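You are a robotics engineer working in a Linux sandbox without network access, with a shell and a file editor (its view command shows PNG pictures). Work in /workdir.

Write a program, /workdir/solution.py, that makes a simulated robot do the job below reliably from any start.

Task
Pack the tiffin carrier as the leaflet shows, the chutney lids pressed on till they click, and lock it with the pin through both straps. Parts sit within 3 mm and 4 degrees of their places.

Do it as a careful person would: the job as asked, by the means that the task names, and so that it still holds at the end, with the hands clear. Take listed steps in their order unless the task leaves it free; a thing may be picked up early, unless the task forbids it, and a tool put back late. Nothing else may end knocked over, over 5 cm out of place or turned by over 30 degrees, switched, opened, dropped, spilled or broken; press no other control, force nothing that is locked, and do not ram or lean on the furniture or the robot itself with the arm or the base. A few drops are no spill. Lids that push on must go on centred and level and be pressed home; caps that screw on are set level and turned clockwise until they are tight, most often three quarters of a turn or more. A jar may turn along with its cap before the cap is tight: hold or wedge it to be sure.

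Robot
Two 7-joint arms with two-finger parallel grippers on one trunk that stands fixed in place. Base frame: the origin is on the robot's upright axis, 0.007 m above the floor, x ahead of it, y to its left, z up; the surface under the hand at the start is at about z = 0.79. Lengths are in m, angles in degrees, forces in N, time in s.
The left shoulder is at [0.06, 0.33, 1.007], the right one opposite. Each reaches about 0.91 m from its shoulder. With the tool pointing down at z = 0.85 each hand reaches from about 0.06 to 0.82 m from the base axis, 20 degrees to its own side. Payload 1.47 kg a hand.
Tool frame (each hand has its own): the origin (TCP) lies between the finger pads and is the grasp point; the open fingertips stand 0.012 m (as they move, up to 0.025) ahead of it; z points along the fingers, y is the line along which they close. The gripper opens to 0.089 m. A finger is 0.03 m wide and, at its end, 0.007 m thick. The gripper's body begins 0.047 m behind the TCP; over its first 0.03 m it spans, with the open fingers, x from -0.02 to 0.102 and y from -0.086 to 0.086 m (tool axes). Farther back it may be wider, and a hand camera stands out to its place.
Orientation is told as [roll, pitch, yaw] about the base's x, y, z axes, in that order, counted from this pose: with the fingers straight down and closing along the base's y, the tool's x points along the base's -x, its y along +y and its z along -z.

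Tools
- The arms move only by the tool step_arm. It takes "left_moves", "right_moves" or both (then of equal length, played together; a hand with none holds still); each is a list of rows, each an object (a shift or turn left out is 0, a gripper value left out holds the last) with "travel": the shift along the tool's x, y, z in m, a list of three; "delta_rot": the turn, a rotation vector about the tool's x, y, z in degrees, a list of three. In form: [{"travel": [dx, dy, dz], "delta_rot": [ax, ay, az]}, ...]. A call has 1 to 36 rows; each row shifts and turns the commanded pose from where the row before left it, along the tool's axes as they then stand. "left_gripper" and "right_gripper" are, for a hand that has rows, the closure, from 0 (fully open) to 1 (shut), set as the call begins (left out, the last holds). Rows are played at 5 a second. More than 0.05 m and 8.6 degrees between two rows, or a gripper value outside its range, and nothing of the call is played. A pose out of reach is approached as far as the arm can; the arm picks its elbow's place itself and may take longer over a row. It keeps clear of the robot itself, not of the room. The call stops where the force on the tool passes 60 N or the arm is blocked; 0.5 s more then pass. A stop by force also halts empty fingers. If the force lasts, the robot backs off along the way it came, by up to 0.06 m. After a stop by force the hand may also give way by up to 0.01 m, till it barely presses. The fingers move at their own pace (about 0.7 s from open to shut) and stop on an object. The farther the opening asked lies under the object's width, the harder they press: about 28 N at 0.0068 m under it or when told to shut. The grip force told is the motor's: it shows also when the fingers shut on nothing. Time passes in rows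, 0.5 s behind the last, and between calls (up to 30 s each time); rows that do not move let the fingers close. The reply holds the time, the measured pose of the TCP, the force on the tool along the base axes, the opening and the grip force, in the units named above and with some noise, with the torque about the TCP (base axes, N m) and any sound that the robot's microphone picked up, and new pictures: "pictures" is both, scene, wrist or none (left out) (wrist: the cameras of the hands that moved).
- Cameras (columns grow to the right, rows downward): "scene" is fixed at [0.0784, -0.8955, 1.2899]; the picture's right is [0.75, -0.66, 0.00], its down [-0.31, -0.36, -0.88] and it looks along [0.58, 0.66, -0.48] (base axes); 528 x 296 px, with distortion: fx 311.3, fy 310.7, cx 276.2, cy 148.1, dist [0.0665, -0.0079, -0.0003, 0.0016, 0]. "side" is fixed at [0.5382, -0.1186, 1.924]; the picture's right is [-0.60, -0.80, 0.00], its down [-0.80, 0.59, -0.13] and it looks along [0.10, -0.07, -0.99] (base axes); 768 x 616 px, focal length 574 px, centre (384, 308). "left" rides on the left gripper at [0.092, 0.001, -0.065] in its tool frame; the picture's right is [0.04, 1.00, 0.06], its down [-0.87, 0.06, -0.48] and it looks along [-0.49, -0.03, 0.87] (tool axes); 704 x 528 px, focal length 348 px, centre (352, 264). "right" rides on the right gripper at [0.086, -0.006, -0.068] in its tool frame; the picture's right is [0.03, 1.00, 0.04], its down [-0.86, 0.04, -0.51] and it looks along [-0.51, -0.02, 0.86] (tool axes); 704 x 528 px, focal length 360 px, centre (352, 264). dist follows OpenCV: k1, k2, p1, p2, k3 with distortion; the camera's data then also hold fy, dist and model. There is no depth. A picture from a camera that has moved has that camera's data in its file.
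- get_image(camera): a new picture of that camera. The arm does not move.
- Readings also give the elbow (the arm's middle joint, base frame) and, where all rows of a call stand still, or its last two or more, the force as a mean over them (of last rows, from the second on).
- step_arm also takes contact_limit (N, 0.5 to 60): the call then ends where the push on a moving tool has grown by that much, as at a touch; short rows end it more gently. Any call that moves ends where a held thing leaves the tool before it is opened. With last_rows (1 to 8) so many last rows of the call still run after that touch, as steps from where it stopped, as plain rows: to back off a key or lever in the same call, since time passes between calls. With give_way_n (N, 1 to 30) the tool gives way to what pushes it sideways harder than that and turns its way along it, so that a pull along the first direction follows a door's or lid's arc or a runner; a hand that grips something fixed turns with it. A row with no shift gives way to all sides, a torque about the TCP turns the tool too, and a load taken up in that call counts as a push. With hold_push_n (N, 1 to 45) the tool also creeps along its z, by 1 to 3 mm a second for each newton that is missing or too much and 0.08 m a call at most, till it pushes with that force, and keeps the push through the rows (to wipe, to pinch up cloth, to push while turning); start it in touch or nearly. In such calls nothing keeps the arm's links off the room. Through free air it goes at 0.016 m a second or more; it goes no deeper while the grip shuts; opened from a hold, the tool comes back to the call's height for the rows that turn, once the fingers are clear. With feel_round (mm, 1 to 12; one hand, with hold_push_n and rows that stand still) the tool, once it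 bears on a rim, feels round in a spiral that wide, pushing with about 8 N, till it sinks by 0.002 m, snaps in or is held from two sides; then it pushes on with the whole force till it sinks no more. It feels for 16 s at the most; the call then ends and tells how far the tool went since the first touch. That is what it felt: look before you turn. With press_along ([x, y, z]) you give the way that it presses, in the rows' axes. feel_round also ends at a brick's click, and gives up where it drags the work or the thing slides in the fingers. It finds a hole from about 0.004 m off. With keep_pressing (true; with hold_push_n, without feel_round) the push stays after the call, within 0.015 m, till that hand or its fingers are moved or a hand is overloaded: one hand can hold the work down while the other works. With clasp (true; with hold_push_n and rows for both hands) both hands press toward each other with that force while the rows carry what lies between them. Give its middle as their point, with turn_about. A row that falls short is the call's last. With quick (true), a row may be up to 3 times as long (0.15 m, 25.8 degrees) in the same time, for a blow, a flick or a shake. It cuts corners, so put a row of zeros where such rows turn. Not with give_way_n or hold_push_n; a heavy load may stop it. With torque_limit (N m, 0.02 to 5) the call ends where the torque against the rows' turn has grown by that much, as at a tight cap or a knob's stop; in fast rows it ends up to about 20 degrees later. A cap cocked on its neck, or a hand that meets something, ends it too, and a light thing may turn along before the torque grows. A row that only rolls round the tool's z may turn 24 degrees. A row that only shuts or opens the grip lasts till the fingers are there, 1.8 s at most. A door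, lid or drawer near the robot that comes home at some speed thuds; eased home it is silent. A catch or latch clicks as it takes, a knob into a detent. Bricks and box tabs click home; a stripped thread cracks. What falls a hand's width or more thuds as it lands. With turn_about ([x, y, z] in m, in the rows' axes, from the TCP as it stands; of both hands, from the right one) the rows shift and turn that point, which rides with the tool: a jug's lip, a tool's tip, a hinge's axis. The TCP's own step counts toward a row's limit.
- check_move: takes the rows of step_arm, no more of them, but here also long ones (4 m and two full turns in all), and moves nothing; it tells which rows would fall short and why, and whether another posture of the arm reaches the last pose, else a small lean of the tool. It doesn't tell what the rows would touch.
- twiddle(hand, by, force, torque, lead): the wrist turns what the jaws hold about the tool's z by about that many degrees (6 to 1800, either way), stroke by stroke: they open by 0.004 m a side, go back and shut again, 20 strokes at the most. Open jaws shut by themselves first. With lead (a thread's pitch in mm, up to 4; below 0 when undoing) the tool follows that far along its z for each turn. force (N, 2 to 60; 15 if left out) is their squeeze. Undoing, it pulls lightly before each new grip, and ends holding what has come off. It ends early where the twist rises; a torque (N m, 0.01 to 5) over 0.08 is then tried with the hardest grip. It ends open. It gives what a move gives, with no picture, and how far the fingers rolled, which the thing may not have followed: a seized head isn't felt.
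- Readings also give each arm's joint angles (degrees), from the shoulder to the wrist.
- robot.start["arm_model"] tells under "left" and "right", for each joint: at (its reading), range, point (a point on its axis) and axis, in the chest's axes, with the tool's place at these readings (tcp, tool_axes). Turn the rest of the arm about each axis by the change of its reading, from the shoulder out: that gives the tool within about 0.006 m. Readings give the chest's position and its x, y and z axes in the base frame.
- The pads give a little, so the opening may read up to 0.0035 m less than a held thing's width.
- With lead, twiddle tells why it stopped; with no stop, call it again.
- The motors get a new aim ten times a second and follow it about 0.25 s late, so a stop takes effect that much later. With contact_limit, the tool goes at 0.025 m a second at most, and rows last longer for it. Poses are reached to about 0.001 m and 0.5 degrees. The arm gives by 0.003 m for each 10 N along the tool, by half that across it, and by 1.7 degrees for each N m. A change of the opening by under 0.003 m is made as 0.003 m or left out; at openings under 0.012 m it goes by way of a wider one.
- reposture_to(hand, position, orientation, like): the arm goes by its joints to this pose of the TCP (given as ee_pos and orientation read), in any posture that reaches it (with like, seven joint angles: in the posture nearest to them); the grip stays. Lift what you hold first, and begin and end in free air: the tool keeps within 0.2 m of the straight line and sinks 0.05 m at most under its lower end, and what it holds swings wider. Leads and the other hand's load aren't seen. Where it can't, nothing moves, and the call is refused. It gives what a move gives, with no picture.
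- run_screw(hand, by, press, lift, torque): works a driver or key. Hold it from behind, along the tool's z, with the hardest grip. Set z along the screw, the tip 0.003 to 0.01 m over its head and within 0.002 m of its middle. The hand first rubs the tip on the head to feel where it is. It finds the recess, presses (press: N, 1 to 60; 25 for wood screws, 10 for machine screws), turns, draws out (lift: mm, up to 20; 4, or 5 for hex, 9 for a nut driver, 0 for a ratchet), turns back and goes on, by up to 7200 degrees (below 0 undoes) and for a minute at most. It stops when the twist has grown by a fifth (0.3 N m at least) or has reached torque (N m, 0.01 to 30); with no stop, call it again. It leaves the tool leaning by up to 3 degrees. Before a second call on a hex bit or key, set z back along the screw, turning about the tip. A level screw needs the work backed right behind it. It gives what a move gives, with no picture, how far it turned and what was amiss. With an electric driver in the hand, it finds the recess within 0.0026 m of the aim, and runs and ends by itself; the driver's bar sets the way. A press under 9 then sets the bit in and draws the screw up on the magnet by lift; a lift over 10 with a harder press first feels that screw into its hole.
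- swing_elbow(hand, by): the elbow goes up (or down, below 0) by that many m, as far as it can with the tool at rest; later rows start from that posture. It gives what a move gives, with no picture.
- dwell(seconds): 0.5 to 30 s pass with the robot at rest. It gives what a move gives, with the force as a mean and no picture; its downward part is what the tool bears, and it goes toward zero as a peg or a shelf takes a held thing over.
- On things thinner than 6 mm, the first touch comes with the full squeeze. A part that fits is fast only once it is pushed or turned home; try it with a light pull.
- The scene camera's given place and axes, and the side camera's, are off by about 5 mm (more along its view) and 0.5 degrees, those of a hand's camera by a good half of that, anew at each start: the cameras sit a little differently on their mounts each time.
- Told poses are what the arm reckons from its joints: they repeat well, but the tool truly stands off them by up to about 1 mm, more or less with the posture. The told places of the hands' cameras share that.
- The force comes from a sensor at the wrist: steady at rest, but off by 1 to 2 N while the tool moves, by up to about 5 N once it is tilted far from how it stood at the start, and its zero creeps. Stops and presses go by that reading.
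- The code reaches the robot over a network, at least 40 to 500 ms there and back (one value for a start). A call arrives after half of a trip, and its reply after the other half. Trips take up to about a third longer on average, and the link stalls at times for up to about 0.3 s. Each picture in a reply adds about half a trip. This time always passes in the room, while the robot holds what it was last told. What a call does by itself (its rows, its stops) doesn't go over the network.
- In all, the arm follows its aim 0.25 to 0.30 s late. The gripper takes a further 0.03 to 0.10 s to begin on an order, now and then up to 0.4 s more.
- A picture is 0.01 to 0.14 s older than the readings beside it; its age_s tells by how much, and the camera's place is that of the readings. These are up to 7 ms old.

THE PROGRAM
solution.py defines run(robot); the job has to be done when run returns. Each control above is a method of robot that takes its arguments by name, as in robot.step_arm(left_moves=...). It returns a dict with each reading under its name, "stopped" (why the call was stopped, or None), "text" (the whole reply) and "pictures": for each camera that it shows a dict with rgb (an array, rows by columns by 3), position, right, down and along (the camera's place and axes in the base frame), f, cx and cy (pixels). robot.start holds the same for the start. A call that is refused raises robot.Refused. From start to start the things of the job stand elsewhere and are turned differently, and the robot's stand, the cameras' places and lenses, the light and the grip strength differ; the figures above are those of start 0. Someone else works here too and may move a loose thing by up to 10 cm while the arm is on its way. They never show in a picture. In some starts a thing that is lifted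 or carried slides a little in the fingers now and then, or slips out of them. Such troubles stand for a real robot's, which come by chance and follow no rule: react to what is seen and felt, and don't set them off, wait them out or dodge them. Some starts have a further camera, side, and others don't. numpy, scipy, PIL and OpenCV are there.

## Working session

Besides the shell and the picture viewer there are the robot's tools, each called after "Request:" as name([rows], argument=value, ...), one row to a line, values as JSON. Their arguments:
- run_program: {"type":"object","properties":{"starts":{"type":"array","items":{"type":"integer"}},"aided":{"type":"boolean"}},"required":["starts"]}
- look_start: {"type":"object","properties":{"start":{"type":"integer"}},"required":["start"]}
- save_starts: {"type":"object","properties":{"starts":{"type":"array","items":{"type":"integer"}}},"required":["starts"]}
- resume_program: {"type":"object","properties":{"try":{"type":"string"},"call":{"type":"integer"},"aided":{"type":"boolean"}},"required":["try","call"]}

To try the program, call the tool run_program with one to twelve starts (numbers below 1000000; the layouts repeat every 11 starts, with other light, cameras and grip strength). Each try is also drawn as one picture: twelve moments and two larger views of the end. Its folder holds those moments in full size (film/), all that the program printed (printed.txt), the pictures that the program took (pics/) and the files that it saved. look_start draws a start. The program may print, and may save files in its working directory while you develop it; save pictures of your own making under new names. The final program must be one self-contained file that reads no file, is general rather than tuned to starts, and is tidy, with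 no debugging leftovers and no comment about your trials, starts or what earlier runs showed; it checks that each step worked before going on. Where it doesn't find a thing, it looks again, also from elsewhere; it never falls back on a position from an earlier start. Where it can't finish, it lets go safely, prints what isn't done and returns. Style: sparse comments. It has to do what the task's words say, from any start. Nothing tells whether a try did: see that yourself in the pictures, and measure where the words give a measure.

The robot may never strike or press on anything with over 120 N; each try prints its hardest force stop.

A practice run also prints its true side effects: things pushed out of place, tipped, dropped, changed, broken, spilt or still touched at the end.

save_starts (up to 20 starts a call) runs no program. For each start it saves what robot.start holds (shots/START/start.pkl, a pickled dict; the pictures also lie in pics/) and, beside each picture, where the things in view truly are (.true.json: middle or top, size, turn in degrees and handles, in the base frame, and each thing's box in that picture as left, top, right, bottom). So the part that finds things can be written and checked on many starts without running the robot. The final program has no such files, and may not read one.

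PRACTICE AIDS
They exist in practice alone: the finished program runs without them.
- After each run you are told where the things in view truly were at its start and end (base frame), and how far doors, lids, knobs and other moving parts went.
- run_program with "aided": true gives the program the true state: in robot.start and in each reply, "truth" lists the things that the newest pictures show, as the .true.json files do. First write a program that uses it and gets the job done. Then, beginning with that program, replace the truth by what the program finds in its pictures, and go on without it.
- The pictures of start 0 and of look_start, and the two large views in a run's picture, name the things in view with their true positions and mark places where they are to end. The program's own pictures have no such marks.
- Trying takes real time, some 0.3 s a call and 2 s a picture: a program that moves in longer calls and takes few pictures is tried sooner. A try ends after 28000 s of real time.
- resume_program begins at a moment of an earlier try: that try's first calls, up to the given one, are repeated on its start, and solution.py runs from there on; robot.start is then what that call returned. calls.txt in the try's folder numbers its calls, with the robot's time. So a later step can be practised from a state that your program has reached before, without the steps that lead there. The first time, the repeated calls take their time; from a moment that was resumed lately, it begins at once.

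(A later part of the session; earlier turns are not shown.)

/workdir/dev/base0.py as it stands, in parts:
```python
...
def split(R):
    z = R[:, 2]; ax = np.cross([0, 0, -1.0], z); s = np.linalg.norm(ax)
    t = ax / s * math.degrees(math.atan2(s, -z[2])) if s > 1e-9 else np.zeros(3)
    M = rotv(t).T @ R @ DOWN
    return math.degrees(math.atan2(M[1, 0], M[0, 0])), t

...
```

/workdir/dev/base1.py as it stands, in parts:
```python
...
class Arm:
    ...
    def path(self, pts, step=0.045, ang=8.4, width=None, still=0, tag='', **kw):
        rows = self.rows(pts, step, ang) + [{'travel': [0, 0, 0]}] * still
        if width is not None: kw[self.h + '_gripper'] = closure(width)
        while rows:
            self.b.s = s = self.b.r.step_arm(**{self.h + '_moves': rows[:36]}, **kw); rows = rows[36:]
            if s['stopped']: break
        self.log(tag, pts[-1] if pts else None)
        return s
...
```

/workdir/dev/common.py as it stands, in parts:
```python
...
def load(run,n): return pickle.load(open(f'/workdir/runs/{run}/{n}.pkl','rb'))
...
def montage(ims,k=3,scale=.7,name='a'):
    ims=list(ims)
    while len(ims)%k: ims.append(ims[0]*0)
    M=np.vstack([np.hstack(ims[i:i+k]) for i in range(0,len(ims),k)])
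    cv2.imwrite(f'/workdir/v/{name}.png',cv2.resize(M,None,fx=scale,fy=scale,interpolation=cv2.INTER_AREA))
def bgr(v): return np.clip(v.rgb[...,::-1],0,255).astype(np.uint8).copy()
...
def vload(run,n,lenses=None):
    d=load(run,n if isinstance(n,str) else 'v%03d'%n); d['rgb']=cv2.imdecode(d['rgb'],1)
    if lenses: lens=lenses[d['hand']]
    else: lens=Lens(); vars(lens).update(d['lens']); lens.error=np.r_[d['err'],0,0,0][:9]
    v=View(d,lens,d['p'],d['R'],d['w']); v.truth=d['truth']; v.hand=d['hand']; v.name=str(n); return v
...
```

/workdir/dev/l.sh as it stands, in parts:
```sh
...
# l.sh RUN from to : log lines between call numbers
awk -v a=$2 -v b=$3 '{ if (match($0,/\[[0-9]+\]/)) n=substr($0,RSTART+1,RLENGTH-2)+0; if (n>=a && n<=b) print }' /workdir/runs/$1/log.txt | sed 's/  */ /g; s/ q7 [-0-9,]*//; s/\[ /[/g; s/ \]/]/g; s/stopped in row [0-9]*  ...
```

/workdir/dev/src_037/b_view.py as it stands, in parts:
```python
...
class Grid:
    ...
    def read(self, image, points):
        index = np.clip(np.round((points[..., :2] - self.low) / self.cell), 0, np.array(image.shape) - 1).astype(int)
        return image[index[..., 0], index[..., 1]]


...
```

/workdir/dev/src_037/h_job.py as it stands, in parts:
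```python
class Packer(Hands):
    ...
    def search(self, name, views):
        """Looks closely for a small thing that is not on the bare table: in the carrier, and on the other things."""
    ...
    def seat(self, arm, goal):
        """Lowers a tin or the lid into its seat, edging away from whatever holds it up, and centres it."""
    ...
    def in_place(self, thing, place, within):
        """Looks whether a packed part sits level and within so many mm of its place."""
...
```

```bash
cd /workdir && cat dev/dbg.py dev/dbg2.py dev/common.py && ls runs | tail -30 && ls runs/039_start32 | head -150 | tr '\n' ' '
```

```text
import pickle as _pk, time as _time
_log = open('log.txt', 'w'); _n = [0, 0]
np.set_printoptions(precision=4, suppress=True, linewidth=200)
def LOG(*a): print(*a, file=_log, flush=True)
_look, _play, _note = Arm.look, Arm.play, Arm.note
def _dlook(self):
    v = _look(self); d = dict(self.readings['pictures'][self.name])
    v.truth = self.readings.get('truth'); v.name = 'v%03d' % _n[0]; _n[0] += 1
    d.update(truth=v.truth, hand=self.name, p=self.p, R=self.R, w=self.width, err=self.lens.error.copy(), lens=dict(vars(self.lens)))
    d['rgb'] = cv2.imencode('.png', d['rgb'])[1]
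    _pk.dump(d, open(v.name + '.pkl', 'wb')); LOG('  [%d] look' % _n[1], v.name, self.name)
    return v
def _dnote(self, reply):
    _n[1] += 1; _note(self, reply)
    odd = {k: v for k, v in reply.items() if not k.startswith(('left_', 'right_', 'chest', 'stopped')) and 'joints allow' not in k and 'so far' not in k and k not in ('text', 't', 'truth', 'pictures', 'heard')}
    if odd: LOG('  ODD', odd, reply[self.name + '_joint angles'])
def _dplay(self, poses, width=None, rest=0, *a, **o):
    h0 = self.heard; r = 'RAISED'
    try:
        r = _play(self, poses, width, rest, *a, **o); return r
    finally:
        e = 'err %s %.1f' % (((self.p - poses[-1][0]) * 1e3).round(1), norm(turn_of(self.R @ poses[-1][1].T))) if poses else ''
        if 'pictures' not in o or r: LOG('  [%d] t%.0f %s n%d' % (_n[1], self.readings['t'], self.name[0], len(poses)), self.p, e, 'F', self.force.round(1), 'M', self.moment, 'w %.1f/%.1f' % (self.width * 1e3, self.squeeze), 'q7 ' + ','.join('%.0f' % q for q in self.readings[self.name + '_joint angles']), o.get('contact_limit', ''), 'TOUCH' if 'changed by as much' in (r or '') else (r or '')[:90], self.heard[len(h0):])
        if poses and not r and norm(self.p - poses[-1][0]) > .012 and not o.get('pressing'): LOG('  SHORT', self.readings['text'][:300].replace('\n', ' | '), self.readings[self.name + '_joint angles'])
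Arm.look, Arm.play, Arm.note = _dlook, _dplay, _dnote
_unw = Arm.unwind
def _dunw(self, p, R):
    q = self.readings[self.name + '_joint angles']; _unw(self, p, R); LOG('  [%d] UNWIND' % _n[1], self.name, round(q[0]))
Arm.unwind = _dunw


_N = dict(tin='tiffin tin', lid='tiffin lid', frame='tiffin frame', cap='chutney pot lid', idli='idli', pin='locking pin', red='tomato chutney pot', green='mint chutney pot', dish='steel idli dish')
_H = dict(tin=22.25, lid=23, frame=55.25, cap=5.35, idli=9.85, pot=12, dish=9.6)
def _vs(t, v):
    if not getattr(v, 'truth', None) or t.kind == 'ring': return ''
    c = t.world([-72.5, 0, 0] if t.kind == 'pin' else [0, 0, _H[t.kind]])
    T = [u for u in v.truth if u['name'] == _N.get(t.kind) or (t.kind == 'pot' and u['name'].endswith('pot'))]
    if not T: return 'no truth'
    u = min(T, key=lambda u: norm(np.array(u['centre']) - c))
    return 'TRUTH d %s tilt %.1f/%s' % (((c - u['centre']) * 1e3).round(1), norm(swing(UP, t.R[:, 2])), u['tilt'])
_fit = Thing.fit; _mute = []
def _dfit(self, views, *a, **k):
    p, R = self.p, self.R; r = _fit(self, views, *a, **k)
    if _mute: _mute.append(round(r, 2)); return r
    if len(views) < 3 and not _mute: LOG('    fit', self.kind, self.cue, '%.2f' % r, 'moved', ((self.p - p) * 1e3).round(1), turn_of(self.R @ R.T).round(1), _vs(self, views[-1]), views[-1].name)
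    _pk.dump(([v.name for v in views], dict(vars(self)), p, R, a, k), _fits); _fits.flush()
    return r
Thing.fit = _dfit; _fits = open('fits.pkl', 'wb')
def _show(x):
    if isinstance(x, Thing): return x.kind
    if isinstance(x, Arm): return x.name
    if isinstance(x, Grasp): return 'tilt%.0f' % norm(facing_and_tilt(x.R)[1])
    if isinstance(x, (tuple, list)): return '(' + ' '.join(map(_show, x[:3])) + ')'
    if isinstance(x, np.ndarray): return str(x.round(4)) if x.ndim == 1 else ''
    if isinstance(x, float): return '%.4f' % x
    return str(x) if isinstance(x, (str, int, np.bool_, Exception)) else ''
def _trace(cls, name):
    f = getattr(cls, name)
    def g(self, *a, **k):
        LOG('>', name, '[%d]' % _n[1], *map(_show, a))
        try: r = f(self, *a, **k)
        except Snag as e:
            LOG('< SNAG', name, e); raise
        if _show(r): LOG('<', name, _show(r))
        return r
    setattr(cls, name, g)
for _c in (Hands, Packer):
    for _k, _f in list(vars(_c).items()):
        if callable(_f) and not isinstance(_f, staticmethod) and _k not in ('__init__', 'other', 'approach', 'travel', 'withdraw', 'packed', 'loose', 'top', 'carrier_points', 'place_at', 'refit', 'view_of', 'check_load', 'locate_carrier', 'steps', 'spare', 'resight', 'missing', 'pin_place', 'pin_out', 'look_down', 'unpack', 'leave', 'sweep', 'set_down', 'shift_carrier', 'nearest_arm', 'take_for', 'move'): _trace(_c, _k)
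def _static(cls, name):
    f = getattr(cls, name)
    def g(*a, **k):
        r = f(*a, **k); LOG('<', name, _show(r)); return r
    setattr(cls, name, staticmethod(g))
_static(Hands, 'lower')
_ld = Packer.look_down
def _dld(self, *a):
    _mute.append(0)
    try: v = _ld(self, *a)
    finally: sh = _mute[1:]; _mute.clear()
    T = [u for u in v.truth or [] if u['name'] == 'tiffin frame']
    LOG('    down', v.name, sh[:-13], 'play', ((self.top().p - self.frame.p) * 1e3)[:2].round(1), 'top', _vs(self.top(), v)[6:], 'frame %.2f' % self.frame.contrast([v])[0], _vs(self.frame, v)[6:-11], 'yaw %.1f' % self.frame.yaw, T[0]['yaw'] if T else '', 'eye', self.frame.local(v.eye).round())
    return v
Packer.look_down = _dld
_si = Thing.sight
def _dsi(self, v):
    p = self.p; _mute.append(0)
    try: r = _si(self, v)
    finally: sh = _mute[1:]; _mute.clear()
    LOG('    sight', self.kind, r, sh, 'moved', ((self.p - p) * 1e3).round(1), _vs(self, v), v.name)
    return r
Thing.sight = _dsi
_cl = Hands.check_load
def _dcl(arm):
    t = arm.load; p, R = t.p, t.R; _mute.append(0)
    try: v = _cl(arm)
    finally: sh = _mute[1:]; _mute.clear()
    LOG('    load', t.kind, sh, 'moved(tool)', ((t.p - p) @ arm.R * 1e3).round(1), (turn_of(t.R @ R.T) @ arm.R).round(1), _vs(t, v), v.name)
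    _pk.dump(([v.name], dict(vars(t)), p, R, (0,) * 4, {}), _fits); _fits.flush()
    return v
Hands.check_load = staticmethod(_dcl)
def SAVE(job, done):
    _pk.dump((dict(vars(job.scene), things=[vars(t) for t in job.scene.things], grid=None), [vars(a.lens) for a in job.arms], (done, {k: job.scene.things.index(t) if t in job.scene.things else vars(t) for k, t in job.slots.items()})), open('state%d.pkl' % _n[1], 'wb')); LOG('STATE', _n[1], done)
_steps = Packer.steps
RESUME = None; SKIP_LOOK = True; HOOK = lambda job: 0
def _dsteps(self):
    skip = 0
    if RESUME:
        d, lenses, (skip, slots) = _pk.load(open(RESUME, 'rb')); th = d.pop('things'); d.pop('grid'); vars(self.scene).update(d)
        for t in th:
            T = Thing(t['kind'], t['p'], t['scale']); vars(T).update(t); self.scene.things.append(T)
        for k, t in slots.items():
            self.slots[k] = self.scene.things[t] if isinstance(t, int) else Thing(t['kind'], t['p'], t['scale'], cue=t['cue'])
        for a, l in zip(self.arms, lenses): vars(a.lens).update(l); a.aim = a.p, a.R; a.look()
        self.closed = {t.name for t in self.slots.values() if t not in self.scene.things}; self.calibrated = True; self.frame = (self.packed('frame') or [None])[0]
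        HOOK(self)
        for name in ('free_hands', 'look_round') * SKIP_LOOK:
            setattr(self, name, lambda *a, name=name: delattr(self, name))
    def wrapped(k, name, f):
        def g():
            if k >= STOP_AT: return
            SAVE(self, k); LOG('=====', name); f()
        return g
    return [(name, wrapped(k, name, f)) for k, (name, f) in enumerate(_steps(self))][skip:]
Packer.steps = _dsteps; STOP_AT = 99; MOST_SNAGS = 4
_run = run
def run(robot):
    import traceback
    try: _run(robot)
    except Exception: LOG(traceback.format_exc()); print(traceback.format_exc()[-300:])
import glob,pickle,sys,time
for _f in sorted(glob.glob('/workdir/src/[a-y]_*.py')): exec(compile(open(_f).read(),_f,'exec'))
np.set_printoptions(precision=4,suppress=True,linewidth=200)
def load(run,n): return pickle.load(open(f'/workdir/runs/{run}/{n}.pkl','rb'))
def views_of(run,pat,lenses):
    out=[]
    for f in sorted(glob.glob(f'/workdir/runs/{run}/{pat}.pkl')):
        d=pickle.load(open(f,'rb')); v=View(d,lenses[d['hand']],d['p'],d['R'],d['w']); v.name=f.split('/')[-1][:-4]; v.truth=d['truth']; v.hand=d['hand']; out.append(v)
    return out
def setup(run):
    lenses={'left':Lens(),'right':Lens()}
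    S=views_of(run,'s_*',lenses)
    for l in lenses.values(): l.learn_table([v for v in S if v.lens is l])
    return lenses,S
def montage(ims,k=3,scale=.7,name='a'):
    ims=list(ims)
    while len(ims)%k: ims.append(ims[0]*0)
    M=np.vstack([np.hstack(ims[i:i+k]) for i in range(0,len(ims),k)])
    cv2.imwrite(f'/workdir/v/{name}.png',cv2.resize(M,None,fx=scale,fy=scale,interpolation=cv2.INTER_AREA))
def bgr(v): return np.clip(v.rgb[...,::-1],0,255).astype(np.uint8).copy()
NAME={'tin':'tiffin tin','lid':'tiffin lid','frame':'tiffin frame','cap':'chutney pot lid','idli':'idli','pin':'locking pin'}
def calibrated(k):
    run=f'007_start{k}'; lenses,S=setup(run); T=load(run,'truth'); C=views_of(run,'c_*',lenses)
    fr=T['tiffin frame'][0]; z0=fr['foot_top_z'][0]; s=fr['size'][0]/.128
    tr=[(n,t) for n in ('tin','lid','frame') for t in T[NAME[n]]]
    rings=[Thing('ring',np.r_[t['centre'][:2],z0+s*MM*PROFILE[n][0][1]],s) for n,t in tr]
    calibrate(S+C,rings)
    s=np.mean([r.scale*59/PROFILE[n][0][0] for r,(n,t) in zip(rings,tr)])
    z0=np.mean([r.p[2]-s*MM*PROFILE[n][0][1] for r,(n,t) in zip(rings,tr)])
    return lenses,S,C,views_of(run,'h_*',lenses),T,z0,s
def draw(im,v,th,col=(0,255,255),zoom=1,org=(0,0)):
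    for (P,_,_),cue in th.outlines(v):
        for u in v.project(th.world(P)): cv2.circle(im,tuple((((u-org+.5)*zoom-.5)*16).astype(int)),12,col,-1,cv2.LINE_AA,4)
    return im
def zoomed(v,ths,half=None,size=480):
    uv=np.concatenate([v.project(th.world(P)) for th in ths for (P,_,_),_ in th.outlines(v)]); uv=np.clip(uv,0,[703,527])
    c=((uv.min(0)+uv.max(0))/2).round(); half=half or int((uv.max(0)-uv.min(0)).max()*.55+8)
    im=cv2.resize(cv2.getRectSubPix(bgr(v),(2*half,2*half),(c[0]-.5,c[1]-.5)),(size,size),interpolation=cv2.INTER_CUBIC)
    for th in ths: draw(im,v,th,(255,0,255),size/2/half,c-half)
    return im
def vload(run,n,lenses=None):
    d=load(run,n if isinstance(n,str) else 'v%03d'%n); d['rgb']=cv2.imdecode(d['rgb'],1)
    if lenses: lens=lenses[d['hand']]
    else: lens=Lens(); vars(lens).update(d['lens']); lens.error=np.r_[d['err'],0,0,0][:9]
    v=View(d,lens,d['p'],d['R'],d['w']); v.truth=d['truth']; v.hand=d['hand']; v.name=str(n); return v
def survey_views(k):
    lenses={'left':Lens(),'right':Lens()}
    S=[vload(f'008_start{k}',i,lenses) for i in range(8)]
    for l in lenses.values(): l.learn_table([v for v in S if v.lens is l])
    return lenses,S,load(f'007_start{k%11}','truth')
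def state_of(run,n):
    d,lenses,done=load(run,'state%d'%n); sc=Scene(); th=d.pop('things'); d.pop('grid'); vars(sc).update(d)
    for t in th:
        T=Thing(t['kind'],t['p'],t['scale']); t.pop('hull'); vars(T).update(t); sc.things.append(T)
    return sc
def first_sweep(run):
    lenses={'left':Lens(),'right':Lens()}
    for i in (14,15,16,17,18,19,20,21,22,23,24,25,26,27,28,29,30,35,40,45,50,55):
        try: d=load(run,'v%03d'%i)
        except FileNotFoundError: break
        if d['err'].any(): lenses[d['hand']].error=d['err']
    S=[vload(run,i,lenses) for i in range(8)]
    for v in S: v.told_p=v.told_p+v.lens.error[6:]; v.refresh()
    for l in lenses.values(): l.learn_table([v for v in S if v.lens is l])
    n=min(int(f.split('state')[-1][:-4]) for f in glob.glob(f'/workdir/runs/{run}/state*.pkl'))
    old=state_of(run,n); sc=Scene(); sc.z,sc.scale=old.z,old.scale
    return sc,S
def sweeps(pat):
    import re
    for d in sorted(glob.glob('/workdir/runs/'+pat)):
        for m in re.finditer(r'> look_round.*?look v(\d+)',open(d+'/log.txt').read(),re.S): yield d.split('/')[-1],int(m.group(1))
def sweep_at(run,n):
    sc,S=first_sweep(run)
    if n:
        S=[vload(run,n+i) for i in range(8)]
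        for h in ('left','right'):
            H=[v for v in S if v.hand==h]; H[0].lens.learn_table(H)
            for v in H: v.lens=H[0].lens
    T=list({(u['name'],tuple(u['centre'])):u for v in S for u in v.truth or []}.values())
    sc.middle=norm(sc.grid.xy-(.62,-.05))<.3
    return sc,S,T
TN=dict(NAME,dish='steel idli dish'); TN.update({'red pot':'tomato chutney pot','green pot':'mint chutney pot'})
036_start203
036_start204
036_start205
036_start206
036_start207
036_start210
037_start301
037_start302
037_start303
037_start304
037_start305
037_start306
037_start307
037_start308
037_start309
037_start310
037_start311
037_start312
038_start10
038_start13
038_start2
038_start4
038_start6
038_start7
039_start24
039_start26
039_start29
039_start312
039_start32
039_start35
calls.txt film film.png fits.pkl log.txt pics printed.txt solution.py state114.pkl state177.pkl state72.pkl v000.pkl v001.pkl v002.pkl v003.pkl v004.pkl v005.pkl v006.pkl v007.pkl v008.pkl v009.pkl v010.pkl v011.pkl v012.pkl v013.pkl v014.pkl v015.pkl v016.pkl v017.pkl v018.pkl v019.pkl v020.pkl v021.pkl v022.pkl v023.pkl v024.pkl v025.pkl v026.pkl v027.pkl v028.pkl v029.pkl v030.pkl v031.pkl v032.pkl v033.pkl v034.pkl v035.pkl v036.pkl v037.pkl v038.pkl v039.pkl v040.pkl v041.pkl v042.pkl v043.pkl v044.pkl v045.pkl v046.pkl v047.pkl v048.pkl v049.pkl v050.pkl v051.pkl v052.pkl v053.pkl v054.pkl v055.pkl v056.pkl v057.pkl v058.pkl v059.pkl v060.pkl v061.pkl v062.pkl v063.pkl v064.pkl v065.pkl v066.pkl v067.pkl v068.pkl v069.pkl v070.pkl v071.pkl v072.pkl v073.pkl v074.pkl v075.pkl v076.pkl v077.pkl v078.pkl v079.pkl v080.pkl v081.pkl v082.pkl v083.pkl v084.pkl v085.pkl v086.pkl v087.pkl v088.pkl v089.pkl v090.pkl v091.pkl v092.pkl v093.pkl v094.pkl v095.pkl v096.pkl v097.pkl v098.pkl v099.pkl v100.pkl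 v101.pkl v102.pkl v103.pkl v104.pkl v105.pkl v106.pkl v107.pkl v108.pkl v109.pkl v110.pkl v111.pkl v112.pkl v113.pkl v114.pkl v115.pkl v116.pkl v117.pkl v118.pkl v119.pkl v120.pkl 
```

```bash
cd /workdir && grep -n "" runs/039_start32/log.txt | sed -n '/call 170\|^[0-9]*:17[0-9] /,$p' | head -20; wc -l runs/039_start32/log.txt; cat runs/039_start32/printed.txt | head -40
```

```text
572 runs/039_start32/log.txt
Snag: the tin is not where it was
Snag: the carrier is not to be seen
Snag: the carrier is not to be seen
Snag: the carrier is not to be seen
Snag: the carrier is not to be seen
Snag: the carrier is not to be seen
Snag: the carrier is not to be seen
Snag: the carrier is not to be seen
Snag: the carrier is not to be seen
Not done: the upper tin, the red pot, the green pot, the lid of the red pot, the lid of the green pot, the check of the pots, the lid, the pin
```

```bash
cd /workdir && sed -n '/STATE 177/,/SNAG find_carrier/p' runs/039_start32/log.txt | sed 's/ q7 [-0-9,]*//' | cut -c1-220 | head -120
```

```text
STATE 177 3
===== the upper tin
> pack [177] tin [ 0.   0.  44.6] 79 1.6000
> fetch [177] (tin)  0.0896
> pick [177] tin (right tilt0 ([ 0.53   -0.57    0.6903] )) 0.0120
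  [178] t472 l n29 [0.4002 0.4593 1.2222] err [ 0.2 -0.7  2.2] 0.2 F [-1.2  0.5  0.2] M [-0.06 -0.14 -0.05] w 54.0/0.0   
  [179] UNWIND left -58
  [180] t478 r n17 [ 0.5303 -0.6338  0.8532] err [ 0.3  0.6 -0.3] 0.2 F [ 0.3  0.4 -0.5] M [-0.08 -0.02  0.  ] w 22.7/0.1   
  [181] look v049 right
    fit tin solid 0.75 moved [0.2 0.6 0. ] [0. 0. 0.] TRUTH d [-0.8  0.6 -0.4] tilt 0.0/0 v049
    fit tin solid 0.75 moved [-0.8  1.1  0. ] [0. 0. 0.] TRUTH d [-0.8  0.6 -0.4] tilt 0.0/0 v049
  [182] t481 r n6 [ 0.5296 -0.6341  0.788 ] err [-0.7 -0.3 -0.5] 0.3 F [ 0.1  0.4 -0.4] M [-0.1  -0.03 -0.01] w 22.7/0.0   
  [183] look v050 right
    fit tin solid 0.62 moved [-0.2 -0.2  0. ] [0. 0. 0.] TRUTH d [-0.9  0.4 -0.4] tilt 0.0/0 v050
  [184] t484 r n2 [ 0.5303 -0.6339  0.7444] err [ 0.  -0.1  0.9] 0.3 F [0.  0.6 0.1] M [-0.1   0.01  0.  ] w 22.7/0.0 3  
  [185] t486 r n0 [ 0.5302 -0.6339  0.7445]  F [-0.1  0.6  0. ] M [-0.06  0.01  0.02] w 4.8/19.2   
  [186] t486 r n1 [ 0.5296 -0.6335  0.7554] err [-0.7  0.3 -0.6] 0.3 F [-0.5  0.8 -1. ] M [-0.18 -0.06 -0.01] w 4.8/19.3   
< pick right
  [188] t496 r n38 [ 0.5262 -0.0074  0.9407] err [ 0.1 -0.2 -0.7] 0.2 F [-0.1  0.5 -1. ] M [-0.13 -0.07  0.  ] w 4.8/19.7   
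  [189] look v051 right
    load tin [0.84, 0.92, 0.92, 0.72] moved(tool) [0.6 0.  1.9] [-0.  -0.1  0. ] TRUTH d [-0.3  0.  -0.9] tilt 0.2/0 v051
    fit tin solid 0.78 moved [-1.2 -1.1  0. ] [0. 0. 0.] TRUTH d [-1.8  0.9 -0.3] tilt 0.0/0 v051
    fit tin solid 0.78 moved [-0.7 -0.6  0. ] [0. 0. 0.] TRUTH d [-1.8  0.9 -0.3] tilt 0.0/0 v051
  [190] t500 r n9 [ 0.6294 -0.041   0.8858] err [ 0.   0.5 -0.8] 0.1 F [ 0.1  0.7 -1.2] M [-0.11 -0.07  0.  ] w 4.8/19.8   
  [191] look v052 right
    load tin [0.92, 0.92, 0.74, 0.43] moved(tool) [ 0.1  0.1 -0.3] [-0. -0. -0.] TRUTH d [-0.8  0.4 -0.8] tilt 0.2/1 v052
  [192] t502 r n1 [ 0.629  -0.0418  0.8867] err [-0.4 -0.3  0.3] 0.2 F [-0.1  0.5 -0.9] M [-0.12 -0.06  0.  ] w 4.8/19.0   
< fetch (right )
> seat [192] right 
  [193] t503 r n0 [ 0.6291 -0.0417  0.8867]  F [-0.1  0.5 -0.9] M [-0.12 -0.06  0.  ] w 4.8/19.7   
  [194] t507 r n3 [ 0.6305 -0.0415  0.8059] err [0.6 0.  0. ] 0.2 F [-0.2  0.6 -0.8] M [-0.12 -0.08  0.  ] w 4.8/19.7 4  
  [195] t508 r n1 [ 0.6304 -0.0416  0.8061] err [ 0.5 -0.1  0.2] 0.2 F [-0.2  0.5 -0.8] M [-0.11 -0.08  0.  ] w 4.8/19.6   
  [196] t511 r n9 [ 0.6302 -0.0417  0.7944] err [ 0.3 -0.2  4.6] 0.2 F [-0.2  0.6 -0.4] M [-0.09 -0.07  0.  ] w 4.4/19.6 4 TOUCH 
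< lower -0.0024
  [197] t512 r n1 [ 0.6304 -0.0417  0.795 ] err [ 0.8 -0.   0.6] 0.0 F [-0.1  0.4 -0.9] M [-0.1  -0.06 -0.01] w 4.4/18.9   
  [198] t513 r n0 [ 0.6294 -0.0417  0.795 ]  F [-0.1  0.5 -0.2] M [-0.06  0.   -0.01] w 16.8/0.0   
  [199] t515 r n4 [ 0.6291 -0.0421  0.841 ] err [-0.3 -0.4  1. ] 0.0 F [-0.1  0.4  0. ] M [-0.07 -0.01  0.  ] w 16.8/0.1   
> in_place [199] tin  1.8500
  [200] t517 r n10 [ 0.54   -0.0297  0.9203] err [ 0.4 -0.3  0.4] 0.2 F [-0.3  0.4 -0. ] M [-0.07 -0.01  0.  ] w 16.8/0.0   
  [201] look v053 right
    down v053 [0.53, 0.53] play [ 1.2 -0.5] top d [-1.2 -0.1 -2.8] tilt 0.0/3 frame 0.92 d [-1.4  0.4 -0. ] yaw -89.5 -89.0 eye [ -9.  20. 282.]
  [202] t521 r n6 [ 0.5674 -0.0122  0.9286] err [-0.1 -0.2 -0. ] 0.4 F [-0.1  0.5  0.1] M [-0.1  -0.01  0.  ] w 16.8/0.1   
  [203] look v054 right
    fit tin solid 0.52 moved [1.5 0.8 2.2] [ 0.7 -3.  -0. ] TRUTH d [-1.1  0.4 -0.7] tilt 3.1/3 v054
< in_place False
> pick [203] tin (left tilt0 ([ 0.5798 -0.0011  0.7409] )) 0.0060
  [204] t527 r n20 [ 0.399  -0.4599  1.2196] err [-1.   0.1 -0.4] 0.3 F [-0.1 -0.3 -0.1] M [0.   0.01 0.02] w 16.8/0.0   
  [205] UNWIND right -3
  [206] t534 l n22 [ 0.5307 -0.0427  0.9039] err [-0.2  0.5 -0.1] 0.1 F [-0.4  0.4 -0.2] M [-0.09 -0.14 -0.01] w 17.9/0.0   
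  [207] look v055 left
    fit tin solid 0.39 moved [0.  4.5 0. ] [0. 0. 0.] TRUTH d [ 0.3  4.4 -2.8] tilt 0.0/3 v055
    fit tin any 0.75 moved [ 0.3 -0.3  0. ] [0. 0. 0.] TRUTH d [ 0.6  4.1 -2.8] tilt 0.0/3 v055
    fit tin solid 0.39 moved [-1. -1.  0.] [0. 0. 0.] TRUTH d [ 0.3  4.4 -2.8] tilt 0.0/3 v055
    fit tin any 0.75 moved [ 0.3 -0.3  0. ] [0. 0. 0.] TRUTH d [ 0.6  4.1 -2.8] tilt 0.0/3 v055
  [208] t537 l n6 [ 0.5331 -0.0387  0.8388] err [ 0.3  0.2 -0.2] 0.1 F [-0.4  0.5 -0.4] M [-0.11 -0.1  -0.01] w 17.9/0.0   
  [209] look v056 left
    fit tin solid 0.20 moved [-0.7 -2.8  0. ] [0. 0. 0.] TRUTH d [-0.1  1.3 -2.8] tilt 0.0/3 v056
< SNAG pick the tin is not where it was
< SNAG pack the tin is not where it was
> free_hands [209]
  [210] t539 l n2 [ 0.533  -0.0389  0.89  ] err [-0.1 -0.1 -0.3] 0.1 F [-1.   0.6  0. ] M [-0.09 -0.15 -0.02] w 17.9/0.0   
  [211] t544 l n22 [0.3993 0.4612 1.2182] err [-0.7  1.2 -1.8] 0.4 F [-0.6  1.   0. ] M [-0.08 -0.12 -0.06] w 17.9/0.0   
  [212] t545 r n1 [ 0.4003 -0.4604  1.2195] err [-0.1  0.   0. ] 0.1 F [-0.2  0.3 -0.2] M [-0.01 -0.02  0.  ] w 16.8/0.0   
> look_round [212] 1
  [213] t548 l n10 [0.3992 0.5607 1.2201] err [-0.8  0.7  0.1] 0.3 F [-0.9  0.7  0.3] M [-0.02 -0.07 -0.06] w 14.0/0.0   
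  [214] look v057 left
  [215] t552 l n10 [0.6201 0.4197 1.2   ] err [ 0.1 -0.3  0. ] 0.2 F [-0.4  0.5 -0.1] M [-0.07 -0.05 -0.07] w 14.0/0.2   
  [216] look v058 left
  [217] t556 l n12 [0.5799 0.1    1.1996] err [-0.1  0.  -0.4] 0.1 F [-0.7  0.6  0.2] M [-0.07 -0.07 -0.04] w 14.0/0.1   
  [218] look v059 left
  [219] t560 l n9 [0.409  0.2001 1.2197] err [-1.   0.1 -0.3] 0.2 F [-1.6  0.9  0. ] M [-0.05 -0.05 -0.08] w 14.0/0.0   
  [220] look v060 left
  [221] t564 l n11 [0.4012 0.4601 1.2204] err [1.2 0.1 0.4] 0.2 F [-0.8  1.   0.2] M [-0.09 -0.15 -0.07] w 14.0/0.0   
  [222] UNWIND left -5
  [223] t568 r n10 [ 0.4003 -0.56    1.2202] err [ 0.3 -0.   0.2] 0.1 F [ 0.1 -0.2 -0.3] M [ 0.06 -0.01  0.06] w 14.0/0.1   
  [224] look v061 right
  [225] t572 r n10 [ 0.6197 -0.4187  1.2001] err [-0.3  1.3  0.1] 0.2 F [-0.1  0.2 -0.3] M [-0.01  0.    0.01] w 14.0/0.0   
  [226] look v062 right
  [227] t577 r n12 [ 0.5803 -0.1003  1.1994] err [ 0.3 -0.3 -0.6] 0.2 F [-0.4  0.2 -0. ] M [-0.02  0.    0.01] w 14.0/0.0   
  [228] look v063 right
  [229] t580 r n9 [ 0.4101 -0.1997  1.2195] err [ 0.1  0.3 -0.5] 0.1 F [-0.7 -0.3 -0.6] M [0.04 0.01 0.05] w 14.0/0.1   
  [230] look v064 right
> find_carrier [230] (  )
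< SNAG find_carrier the carrier is not to be seen
```

```bash
cd /workdir && sed -n '/STATE 72/,/STATE 177/p' runs/039_start32/log.txt | sed 's/ q7 [-0-9,]*//' | grep -v "look v" | cut -c1-200 | grep -E "down|sight|lower|=====|in_place|TOUCH|fit tin|load tin"
```

```text
===== the frame
===== the lower tin
    fit tin solid 0.66 moved [-1.3 -0.2  0. ] [0. 0. 0.] TRUTH d [-0.9 -0.2 -0.4] tilt 0.0/0 v022
    fit tin solid 0.66 moved [-0.8  0.3  0. ] [0. 0. 0.] TRUTH d [-0.9 -0.2 -0.4] tilt 0.0/0 v022
    fit tin solid 0.50 moved [-0.3 -0.5  0. ] [0. 0. 0.] TRUTH d [-1.2 -0.6 -0.4] tilt 0.0/0 v023
    load tin [0.79, 0.93, 0.73, 0.57] moved(tool) [-0.3 -0.2  1.4] [ 0.4  0.1 -0. ] TRUTH d [-1.5 -0.8 -0.9] tilt 0.3/1 v024
    load tin [0.86, 0.88, 0.57, 0.22] moved(tool) [ 0.3  0.  -0.4] [-0.   0.1  0. ] TRUTH d [-0.8 -0.2 -1.2] tilt 0.1/1 v025
  [88] t238 r n9 [ 0.643  -0.0219  0.7483] err [0.8 0.3 5.5] 0.4 F [0.  0.  0.4] M [0.02 0.02 0.01] w 5.2/19.6 4 TOUCH 
< lower -0.0015
> in_place [91] tin  1.8500
    down v026 [0.7, 0.7] play [-1.4  1.2] top d [-1.8  0.1 -0.3] tilt 0.0/0 frame 0.96 d [-1.4  0.9 -0. ] yaw -89.5 -90.0 eye [ -9.  18. 255.]
    fit tin solid 0.56 moved [ 0.2  0.1 -0.1] [ 0.2 -0.5  0. ] TRUTH d [-1.8  0.2 -0.4] tilt 0.5/0 v027
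< in_place False
    fit tin solid 0.75 moved [ 0.8 -1.1  0. ] [0. 0. 0.] TRUTH d [-0.9  0.5 -0.3] tilt 0.0/0 v028
    fit tin solid 0.75 moved [-0.2 -0.6  0. ] [0. 0. 0.] TRUTH d [-0.9  0.5 -0.3] tilt 0.0/0 v028
    fit tin solid 0.75 moved [0.1 0.1 0. ] [0. 0. 0.] TRUTH d [-0.9  0.7 -0.3] tilt 0.0/0 v029
  [107] t276 l n9 [ 0.5191 -0.0019  0.7481] err [ 1.1 -0.2  6.8] 0.5 F [-0.4  0.3  0.2] M [-0.11 -0.04  0.01] w 5.2/20.0 4 TOUCH 
< lower -0.0002
> in_place [110] tin  2.1000
    down v030 [0.75, 0.75] play [ 1.3 -0.1] top d [-0.5  0.6 -0.3] tilt 0.0/0 frame 0.92 d [-0.7  0.6 -0. ] yaw -89.4 -89.0 eye [ -2.  11. 303.]
    fit tin solid 0.67 moved [0.  0.4 0.1] [ 0.5  0.1 -0. ] TRUTH d [-0.4  0.7 -0.2] tilt 0.5/0 v031
< in_place True
===== the idlis
    fit tin solid 0.88 moved [ 0.1 -0.4  0. ] [0. 0. 0.] TRUTH d [-0.3  0.2 -0.3] tilt 0.0/0 v034
    fit tin solid 0.88 moved [0.6 0.1 0. ] [0. 0. 0.] TRUTH d [-0.3  0.2 -0.3] tilt 0.0/0 v034
< lower -0.0002
> in_place [132] idli  1.6500
    down v036 [0.66, 0.66] play [ 1.4 -0.1] top d [-0.5  0.3 -0.3] tilt 0.0/0 frame 0.99 d [-0.9  0.4 -0. ] yaw -89.4 -89.0 eye [  7.  -1. 256.]
    sight idli True [0.9, 0.9] moved [-0.   0.5  0. ] TRUTH d [-0.4  1.3 -0.3] tilt 0.0/0 v036
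< in_place True
    fit tin solid 0.63 moved [-1.   0.2  0. ] [0. 0. 0.] TRUTH d [ 0.   0.5 -0.3] tilt 0.0/0 v039
    fit tin solid 0.63 moved [-0.5 -0.8  0. ] [0. 0. 0.] TRUTH d [ 0.   0.5 -0.3] tilt 0.0/0 v039
  [149] t397 l n3 [0.5731 0.0182 0.7281] err [ 0.1 -0.5  0.9] 0.1 F [-0.4  0.5  0.5] M [-0.1  -0.1  -0.02] w 48.4/2.8 2.5 TOUCH 
< lower 0.0004
> in_place [151] idli  1.6500
    down v041 [0.75, 0.75] play [ 1.4 -0.1] top d [-0.3  0.6 -0.3] tilt 0.0/0 frame 0.91 d [-0.7  0.7 -0. ] yaw -89.4 -89.0 eye [ -4.  11. 303.]
    sight idli True [0.9, 0.92] moved [-0.8  1.1  0. ] TRUTH d [-1.   2.1 -0.3] tilt 0.0/0 v041
< in_place True
    fit tin solid 0.72 moved [-0.1 -0.3  0. ] [0. 0. 0.] TRUTH d [-0.5  0.4 -0.3] tilt 0.0/0 v044
    fit tin solid 0.72 moved [-1.1  0.2  0. ] [0. 0. 0.] TRUTH d [-0.5  0.4 -0.3] tilt 0.0/0 v044
< lower -0.0004
> in_place [171] idli  1.6500
    down v046 [0.76, 0.76] play [ 1.2 -0. ] top d [-0.6  0.4 -0.3] tilt 0.0/0 frame 0.95 d [-0.8  0.5 -0. ] yaw -89.3 -89.0 eye [ 34.   5. 253.]
    sight idli True [0.97, 0.97] moved [-0.7 -1.1  0. ] TRUTH d [-1.5 -0.3 -0.3] tilt 0.0/0 v046
< in_place True
> in_place [173] idli  1.9000
    down v047 [0.75, 0.75] play [ 1.2 -0. ] top d [-0.6  0.5 -0.3] tilt 0.0/0 frame 0.96 d [-0.7  0.5 -0. ] yaw -89.3 -89.0 eye [ 33.   5. 253.]
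    sight idli True [0.9, 0.9] moved [-0.3 -0.2  0. ] TRUTH d [-0.8  1.2 -0.3] tilt 0.0/0 v047
< in_place True
> in_place [175] idli  1.9000
    down v048 [0.75, 0.75] play [ 1.2 -0. ] top d [-0.6  0.5 -0.3] tilt 0.0/0 frame 0.96 d [-0.8  0.5 -0. ] yaw -89.3 -89.0 eye [ 33.   5. 253.]
    sight idli True [0.97, 0.97] moved [ 0.7 -1.   0. ] TRUTH d [-0.6  0.9 -0.3] tilt 0.0/0 v048
< in_place True
```

```bash
cd /workdir && cat > /tmp/a.py <<'E'
exec(open('/workdir/dev/common.py').read())
run='039_start32'
for n in (48,51,52,53,54,56,58,63,120):
    v=vload(run,n)
    print(n,[(u['name'][-5:],u['centre'],u.get('yaw'),u.get('tilt')) for u in v.truth if u['name'] in ('tiffin tin','tiffin frame','idli')])
montage([bgr(vload(run,n)) for n in (51,52,53,54,55,56)],3,0.75,'a')
E
python /tmp/a.py
```

```text
48 [('frame', [0.582, -0.001, 0.753], -89.0, 0), ('n tin', [0.531, -0.57, 0.716], 76.0, 0), ('n tin', [0.583, -0.001, 0.721], -162.0, 0), ('idli', [0.567, -0.029, 0.711], 131.0, 0), ('idli', [0.566, 0.026, 0.711], -50.0, 0), ('idli', [0.614, -0.001, 0.711], 137.0, 0)]
51 [('frame', [0.582, -0.001, 0.753], -89.0, 0), ('n tin', [0.477, 0.034, 0.911], 129.0, 0), ('n tin', [0.583, -0.001, 0.721], -162.0, 0), ('idli', [0.567, -0.029, 0.711], 131.0, 0), ('idli', [0.566, 0.026, 0.711], -50.0, 0), ('idli', [0.614, -0.001, 0.711], 137.0, 0)]
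52 [('frame', [0.582, -0.001, 0.753], -89.0, 0), ('n tin', [0.581, 0.0, 0.856], 129.0, 1), ('n tin', [0.583, -0.001, 0.721], -162.0, 0), ('idli', [0.567, -0.029, 0.711], 131.0, 0), ('idli', [0.566, 0.026, 0.711], -50.0, 0), ('idli', [0.614, -0.001, 0.711], 137.0, 0)]
53 [('frame', [0.58, -0.001, 0.753], -89.0, 0), ('n tin', [0.581, -0.001, 0.769], 131.0, 3), ('n tin', [0.579, -0.002, 0.721], -154.0, 0), ('idli', [0.562, -0.03, 0.711], 136.0, 0), ('idli', [0.558, 0.025, 0.711], -42.0, 0), ('idli', [0.608, 0.002, 0.711], 143.0, 0)]
54 [('frame', [0.58, -0.001, 0.753], -89.0, 0), ('n tin', [0.581, -0.001, 0.769], 131.0, 3), ('n tin', [0.579, -0.002, 0.721], -154.0, 0), ('idli', [0.562, -0.03, 0.711], 136.0, 0), ('idli', [0.558, 0.025, 0.711], -42.0, 0), ('idli', [0.608, 0.002, 0.711], 143.0, 0)]
56 [('frame', [0.58, -0.001, 0.753], -89.0, 0), ('n tin', [0.581, -0.001, 0.769], 131.0, 3), ('n tin', [0.579, -0.002, 0.721], -154.0, 0), ('idli', [0.562, -0.03, 0.711], 136.0, 0), ('idli', [0.558, 0.025, 0.711], -42.0, 0), ('idli', [0.608, 0.002, 0.711], 143.0, 0)]
58 [('frame', [0.58, -0.001, 0.753], -89.0, 0), ('n tin', [0.581, -0.001, 0.769], 131.0, 3), ('n tin', [0.579, -0.002, 0.721], -154.0, 0), ('idli', [0.562, -0.03, 0.711], 136.0, 0), ('idli', [0.558, 0.025, 0.711], -42.0, 0), ('idli', [0.608, 0.002, 0.711], 143.0, 0)]
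63 [('frame', [0.58, -0.001, 0.753], -89.0, 0), ('n tin', [0.581, -0.001, 0.769], 131.0, 3), ('n tin', [0.579, -0.002, 0.721], -154.0, 0), ('idli', [0.562, -0.03, 0.711], 136.0, 0), ('idli', [0.558, 0.025, 0.711], -42.0, 0), ('idli', [0.608, 0.002, 0.711], 143.0, 0)]
120 [('frame', [0.58, -0.001, 0.753], -89.0, 0), ('n tin', [0.581, -0.001, 0.769], 131.0, 3), ('n tin', [0.579, -0.002, 0.721], -154.0, 0), ('idli', [0.562, -0.03, 0.711], 136.0, 0), ('idli', [0.558, 0.025, 0.711], -42.0, 0), ('idli', [0.608, 0.002, 0.711], 143.0, 0)]
```

View /workdir/v/a.png

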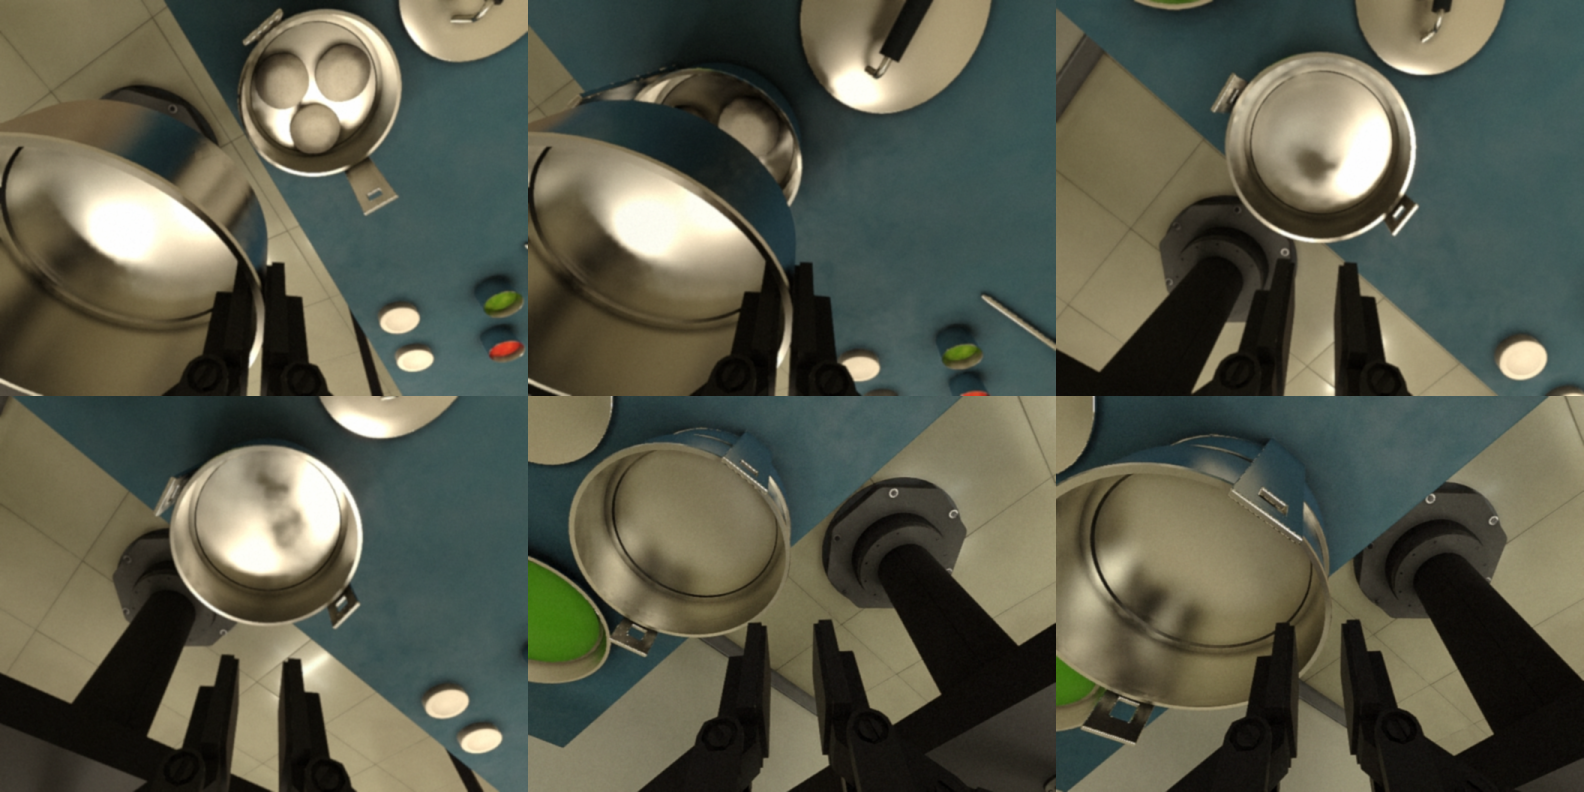

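```bash
cd /workdir && cat > /tmp/b.py <<'E'
import re,glob,pickle,numpy as np,os
rows=[]
for d in sorted(glob.glob('/workdir/runs/0[23]*')):
    f=d+'/log.txt'
    if not os.path.exists(f): continue
    txt=open(f).read()
    for sec in ('the upper tin','the lid\n'):
        m=re.search('===== '+sec+r'(.*?)(=====|\Z)',txt,re.S)
        if not m: continue
        body=m.group(1)
        for s in re.finditer(r'look (v\d+)(?:(?!look v).)*?> seat(.*?)> in_place.*?look (v\d+)',body,re.S):
            ws=re.findall(r'w (\d+\.\d)/(\d+\.\d)',s.group(2)); ws=[float(a) for a,b in ws if float(b)>5]
            low=re.findall(r'< lower (\S+)',s.group(2))
            try:
                A,B=(pickle.load(open(f'{d}/{s.group(k)}.pkl','rb'))['truth'] for k in (1,3))
            except Exception as e: A=B=None
            dy=None
            if A and B:
                def under(T):
                    fr=[u for u in T if u['name']=='tiffin frame']
                    if not fr: return None
                    t=sorted([u for u in T if u['name']=='tiffin tin' and np.hypot(*np.subtract(u['centre'],fr[0]['centre'])[:2])<.01 and u['centre'][2]<fr[0]['centre'][2]+.03],key=lambda u:u['centre'][2])
                    return (t[0] if 'upper' in sec else t[-1], fr[0]) if t else None
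                a,b=under(A),under(B)
                if a and b and abs(a[0]['centre'][2]-b[0]['centre'][2])<.01: dy=(b[0]['yaw']-a[0]['yaw'], (1e3*np.subtract(b[0]['centre'],a[0]['centre'])[:2]).round().tolist(), b[1]['yaw']-a[1]['yaw'])
            rows.append((d.split('/')[-1],sec.strip(),round(max(ws)-min(ws),1) if ws else None,low,dy))
print(len(rows), sum(r[4] is not None for r in rows))
for r in rows:
    if (r[2] or 0)>0.15 or len(r[3])>1 or (r[4] and (abs(r[4][0])>1 or abs(r[4][2])>1)): print(r)
import collections
print(np.percentile([float(r[3][-1]) for r in rows if r[3] and r[1]=='the upper tin'],[0,2,10,50,90,98,100]))
E
python /tmp/b.py
```

```text
95 95
('039_start26', 'the upper tin', 0.0, ['0.0044', '-0.0001'], (0.0, [0.0, -1.0], 0.0))
('039_start32', 'the upper tin', 0.4, ['-0.0024'], (8.0, [-4.0, -1.0], 0.0))
[-0.0024   -0.002106 -0.00101  -0.0004    0.00041   0.000604  0.0008  ]
```

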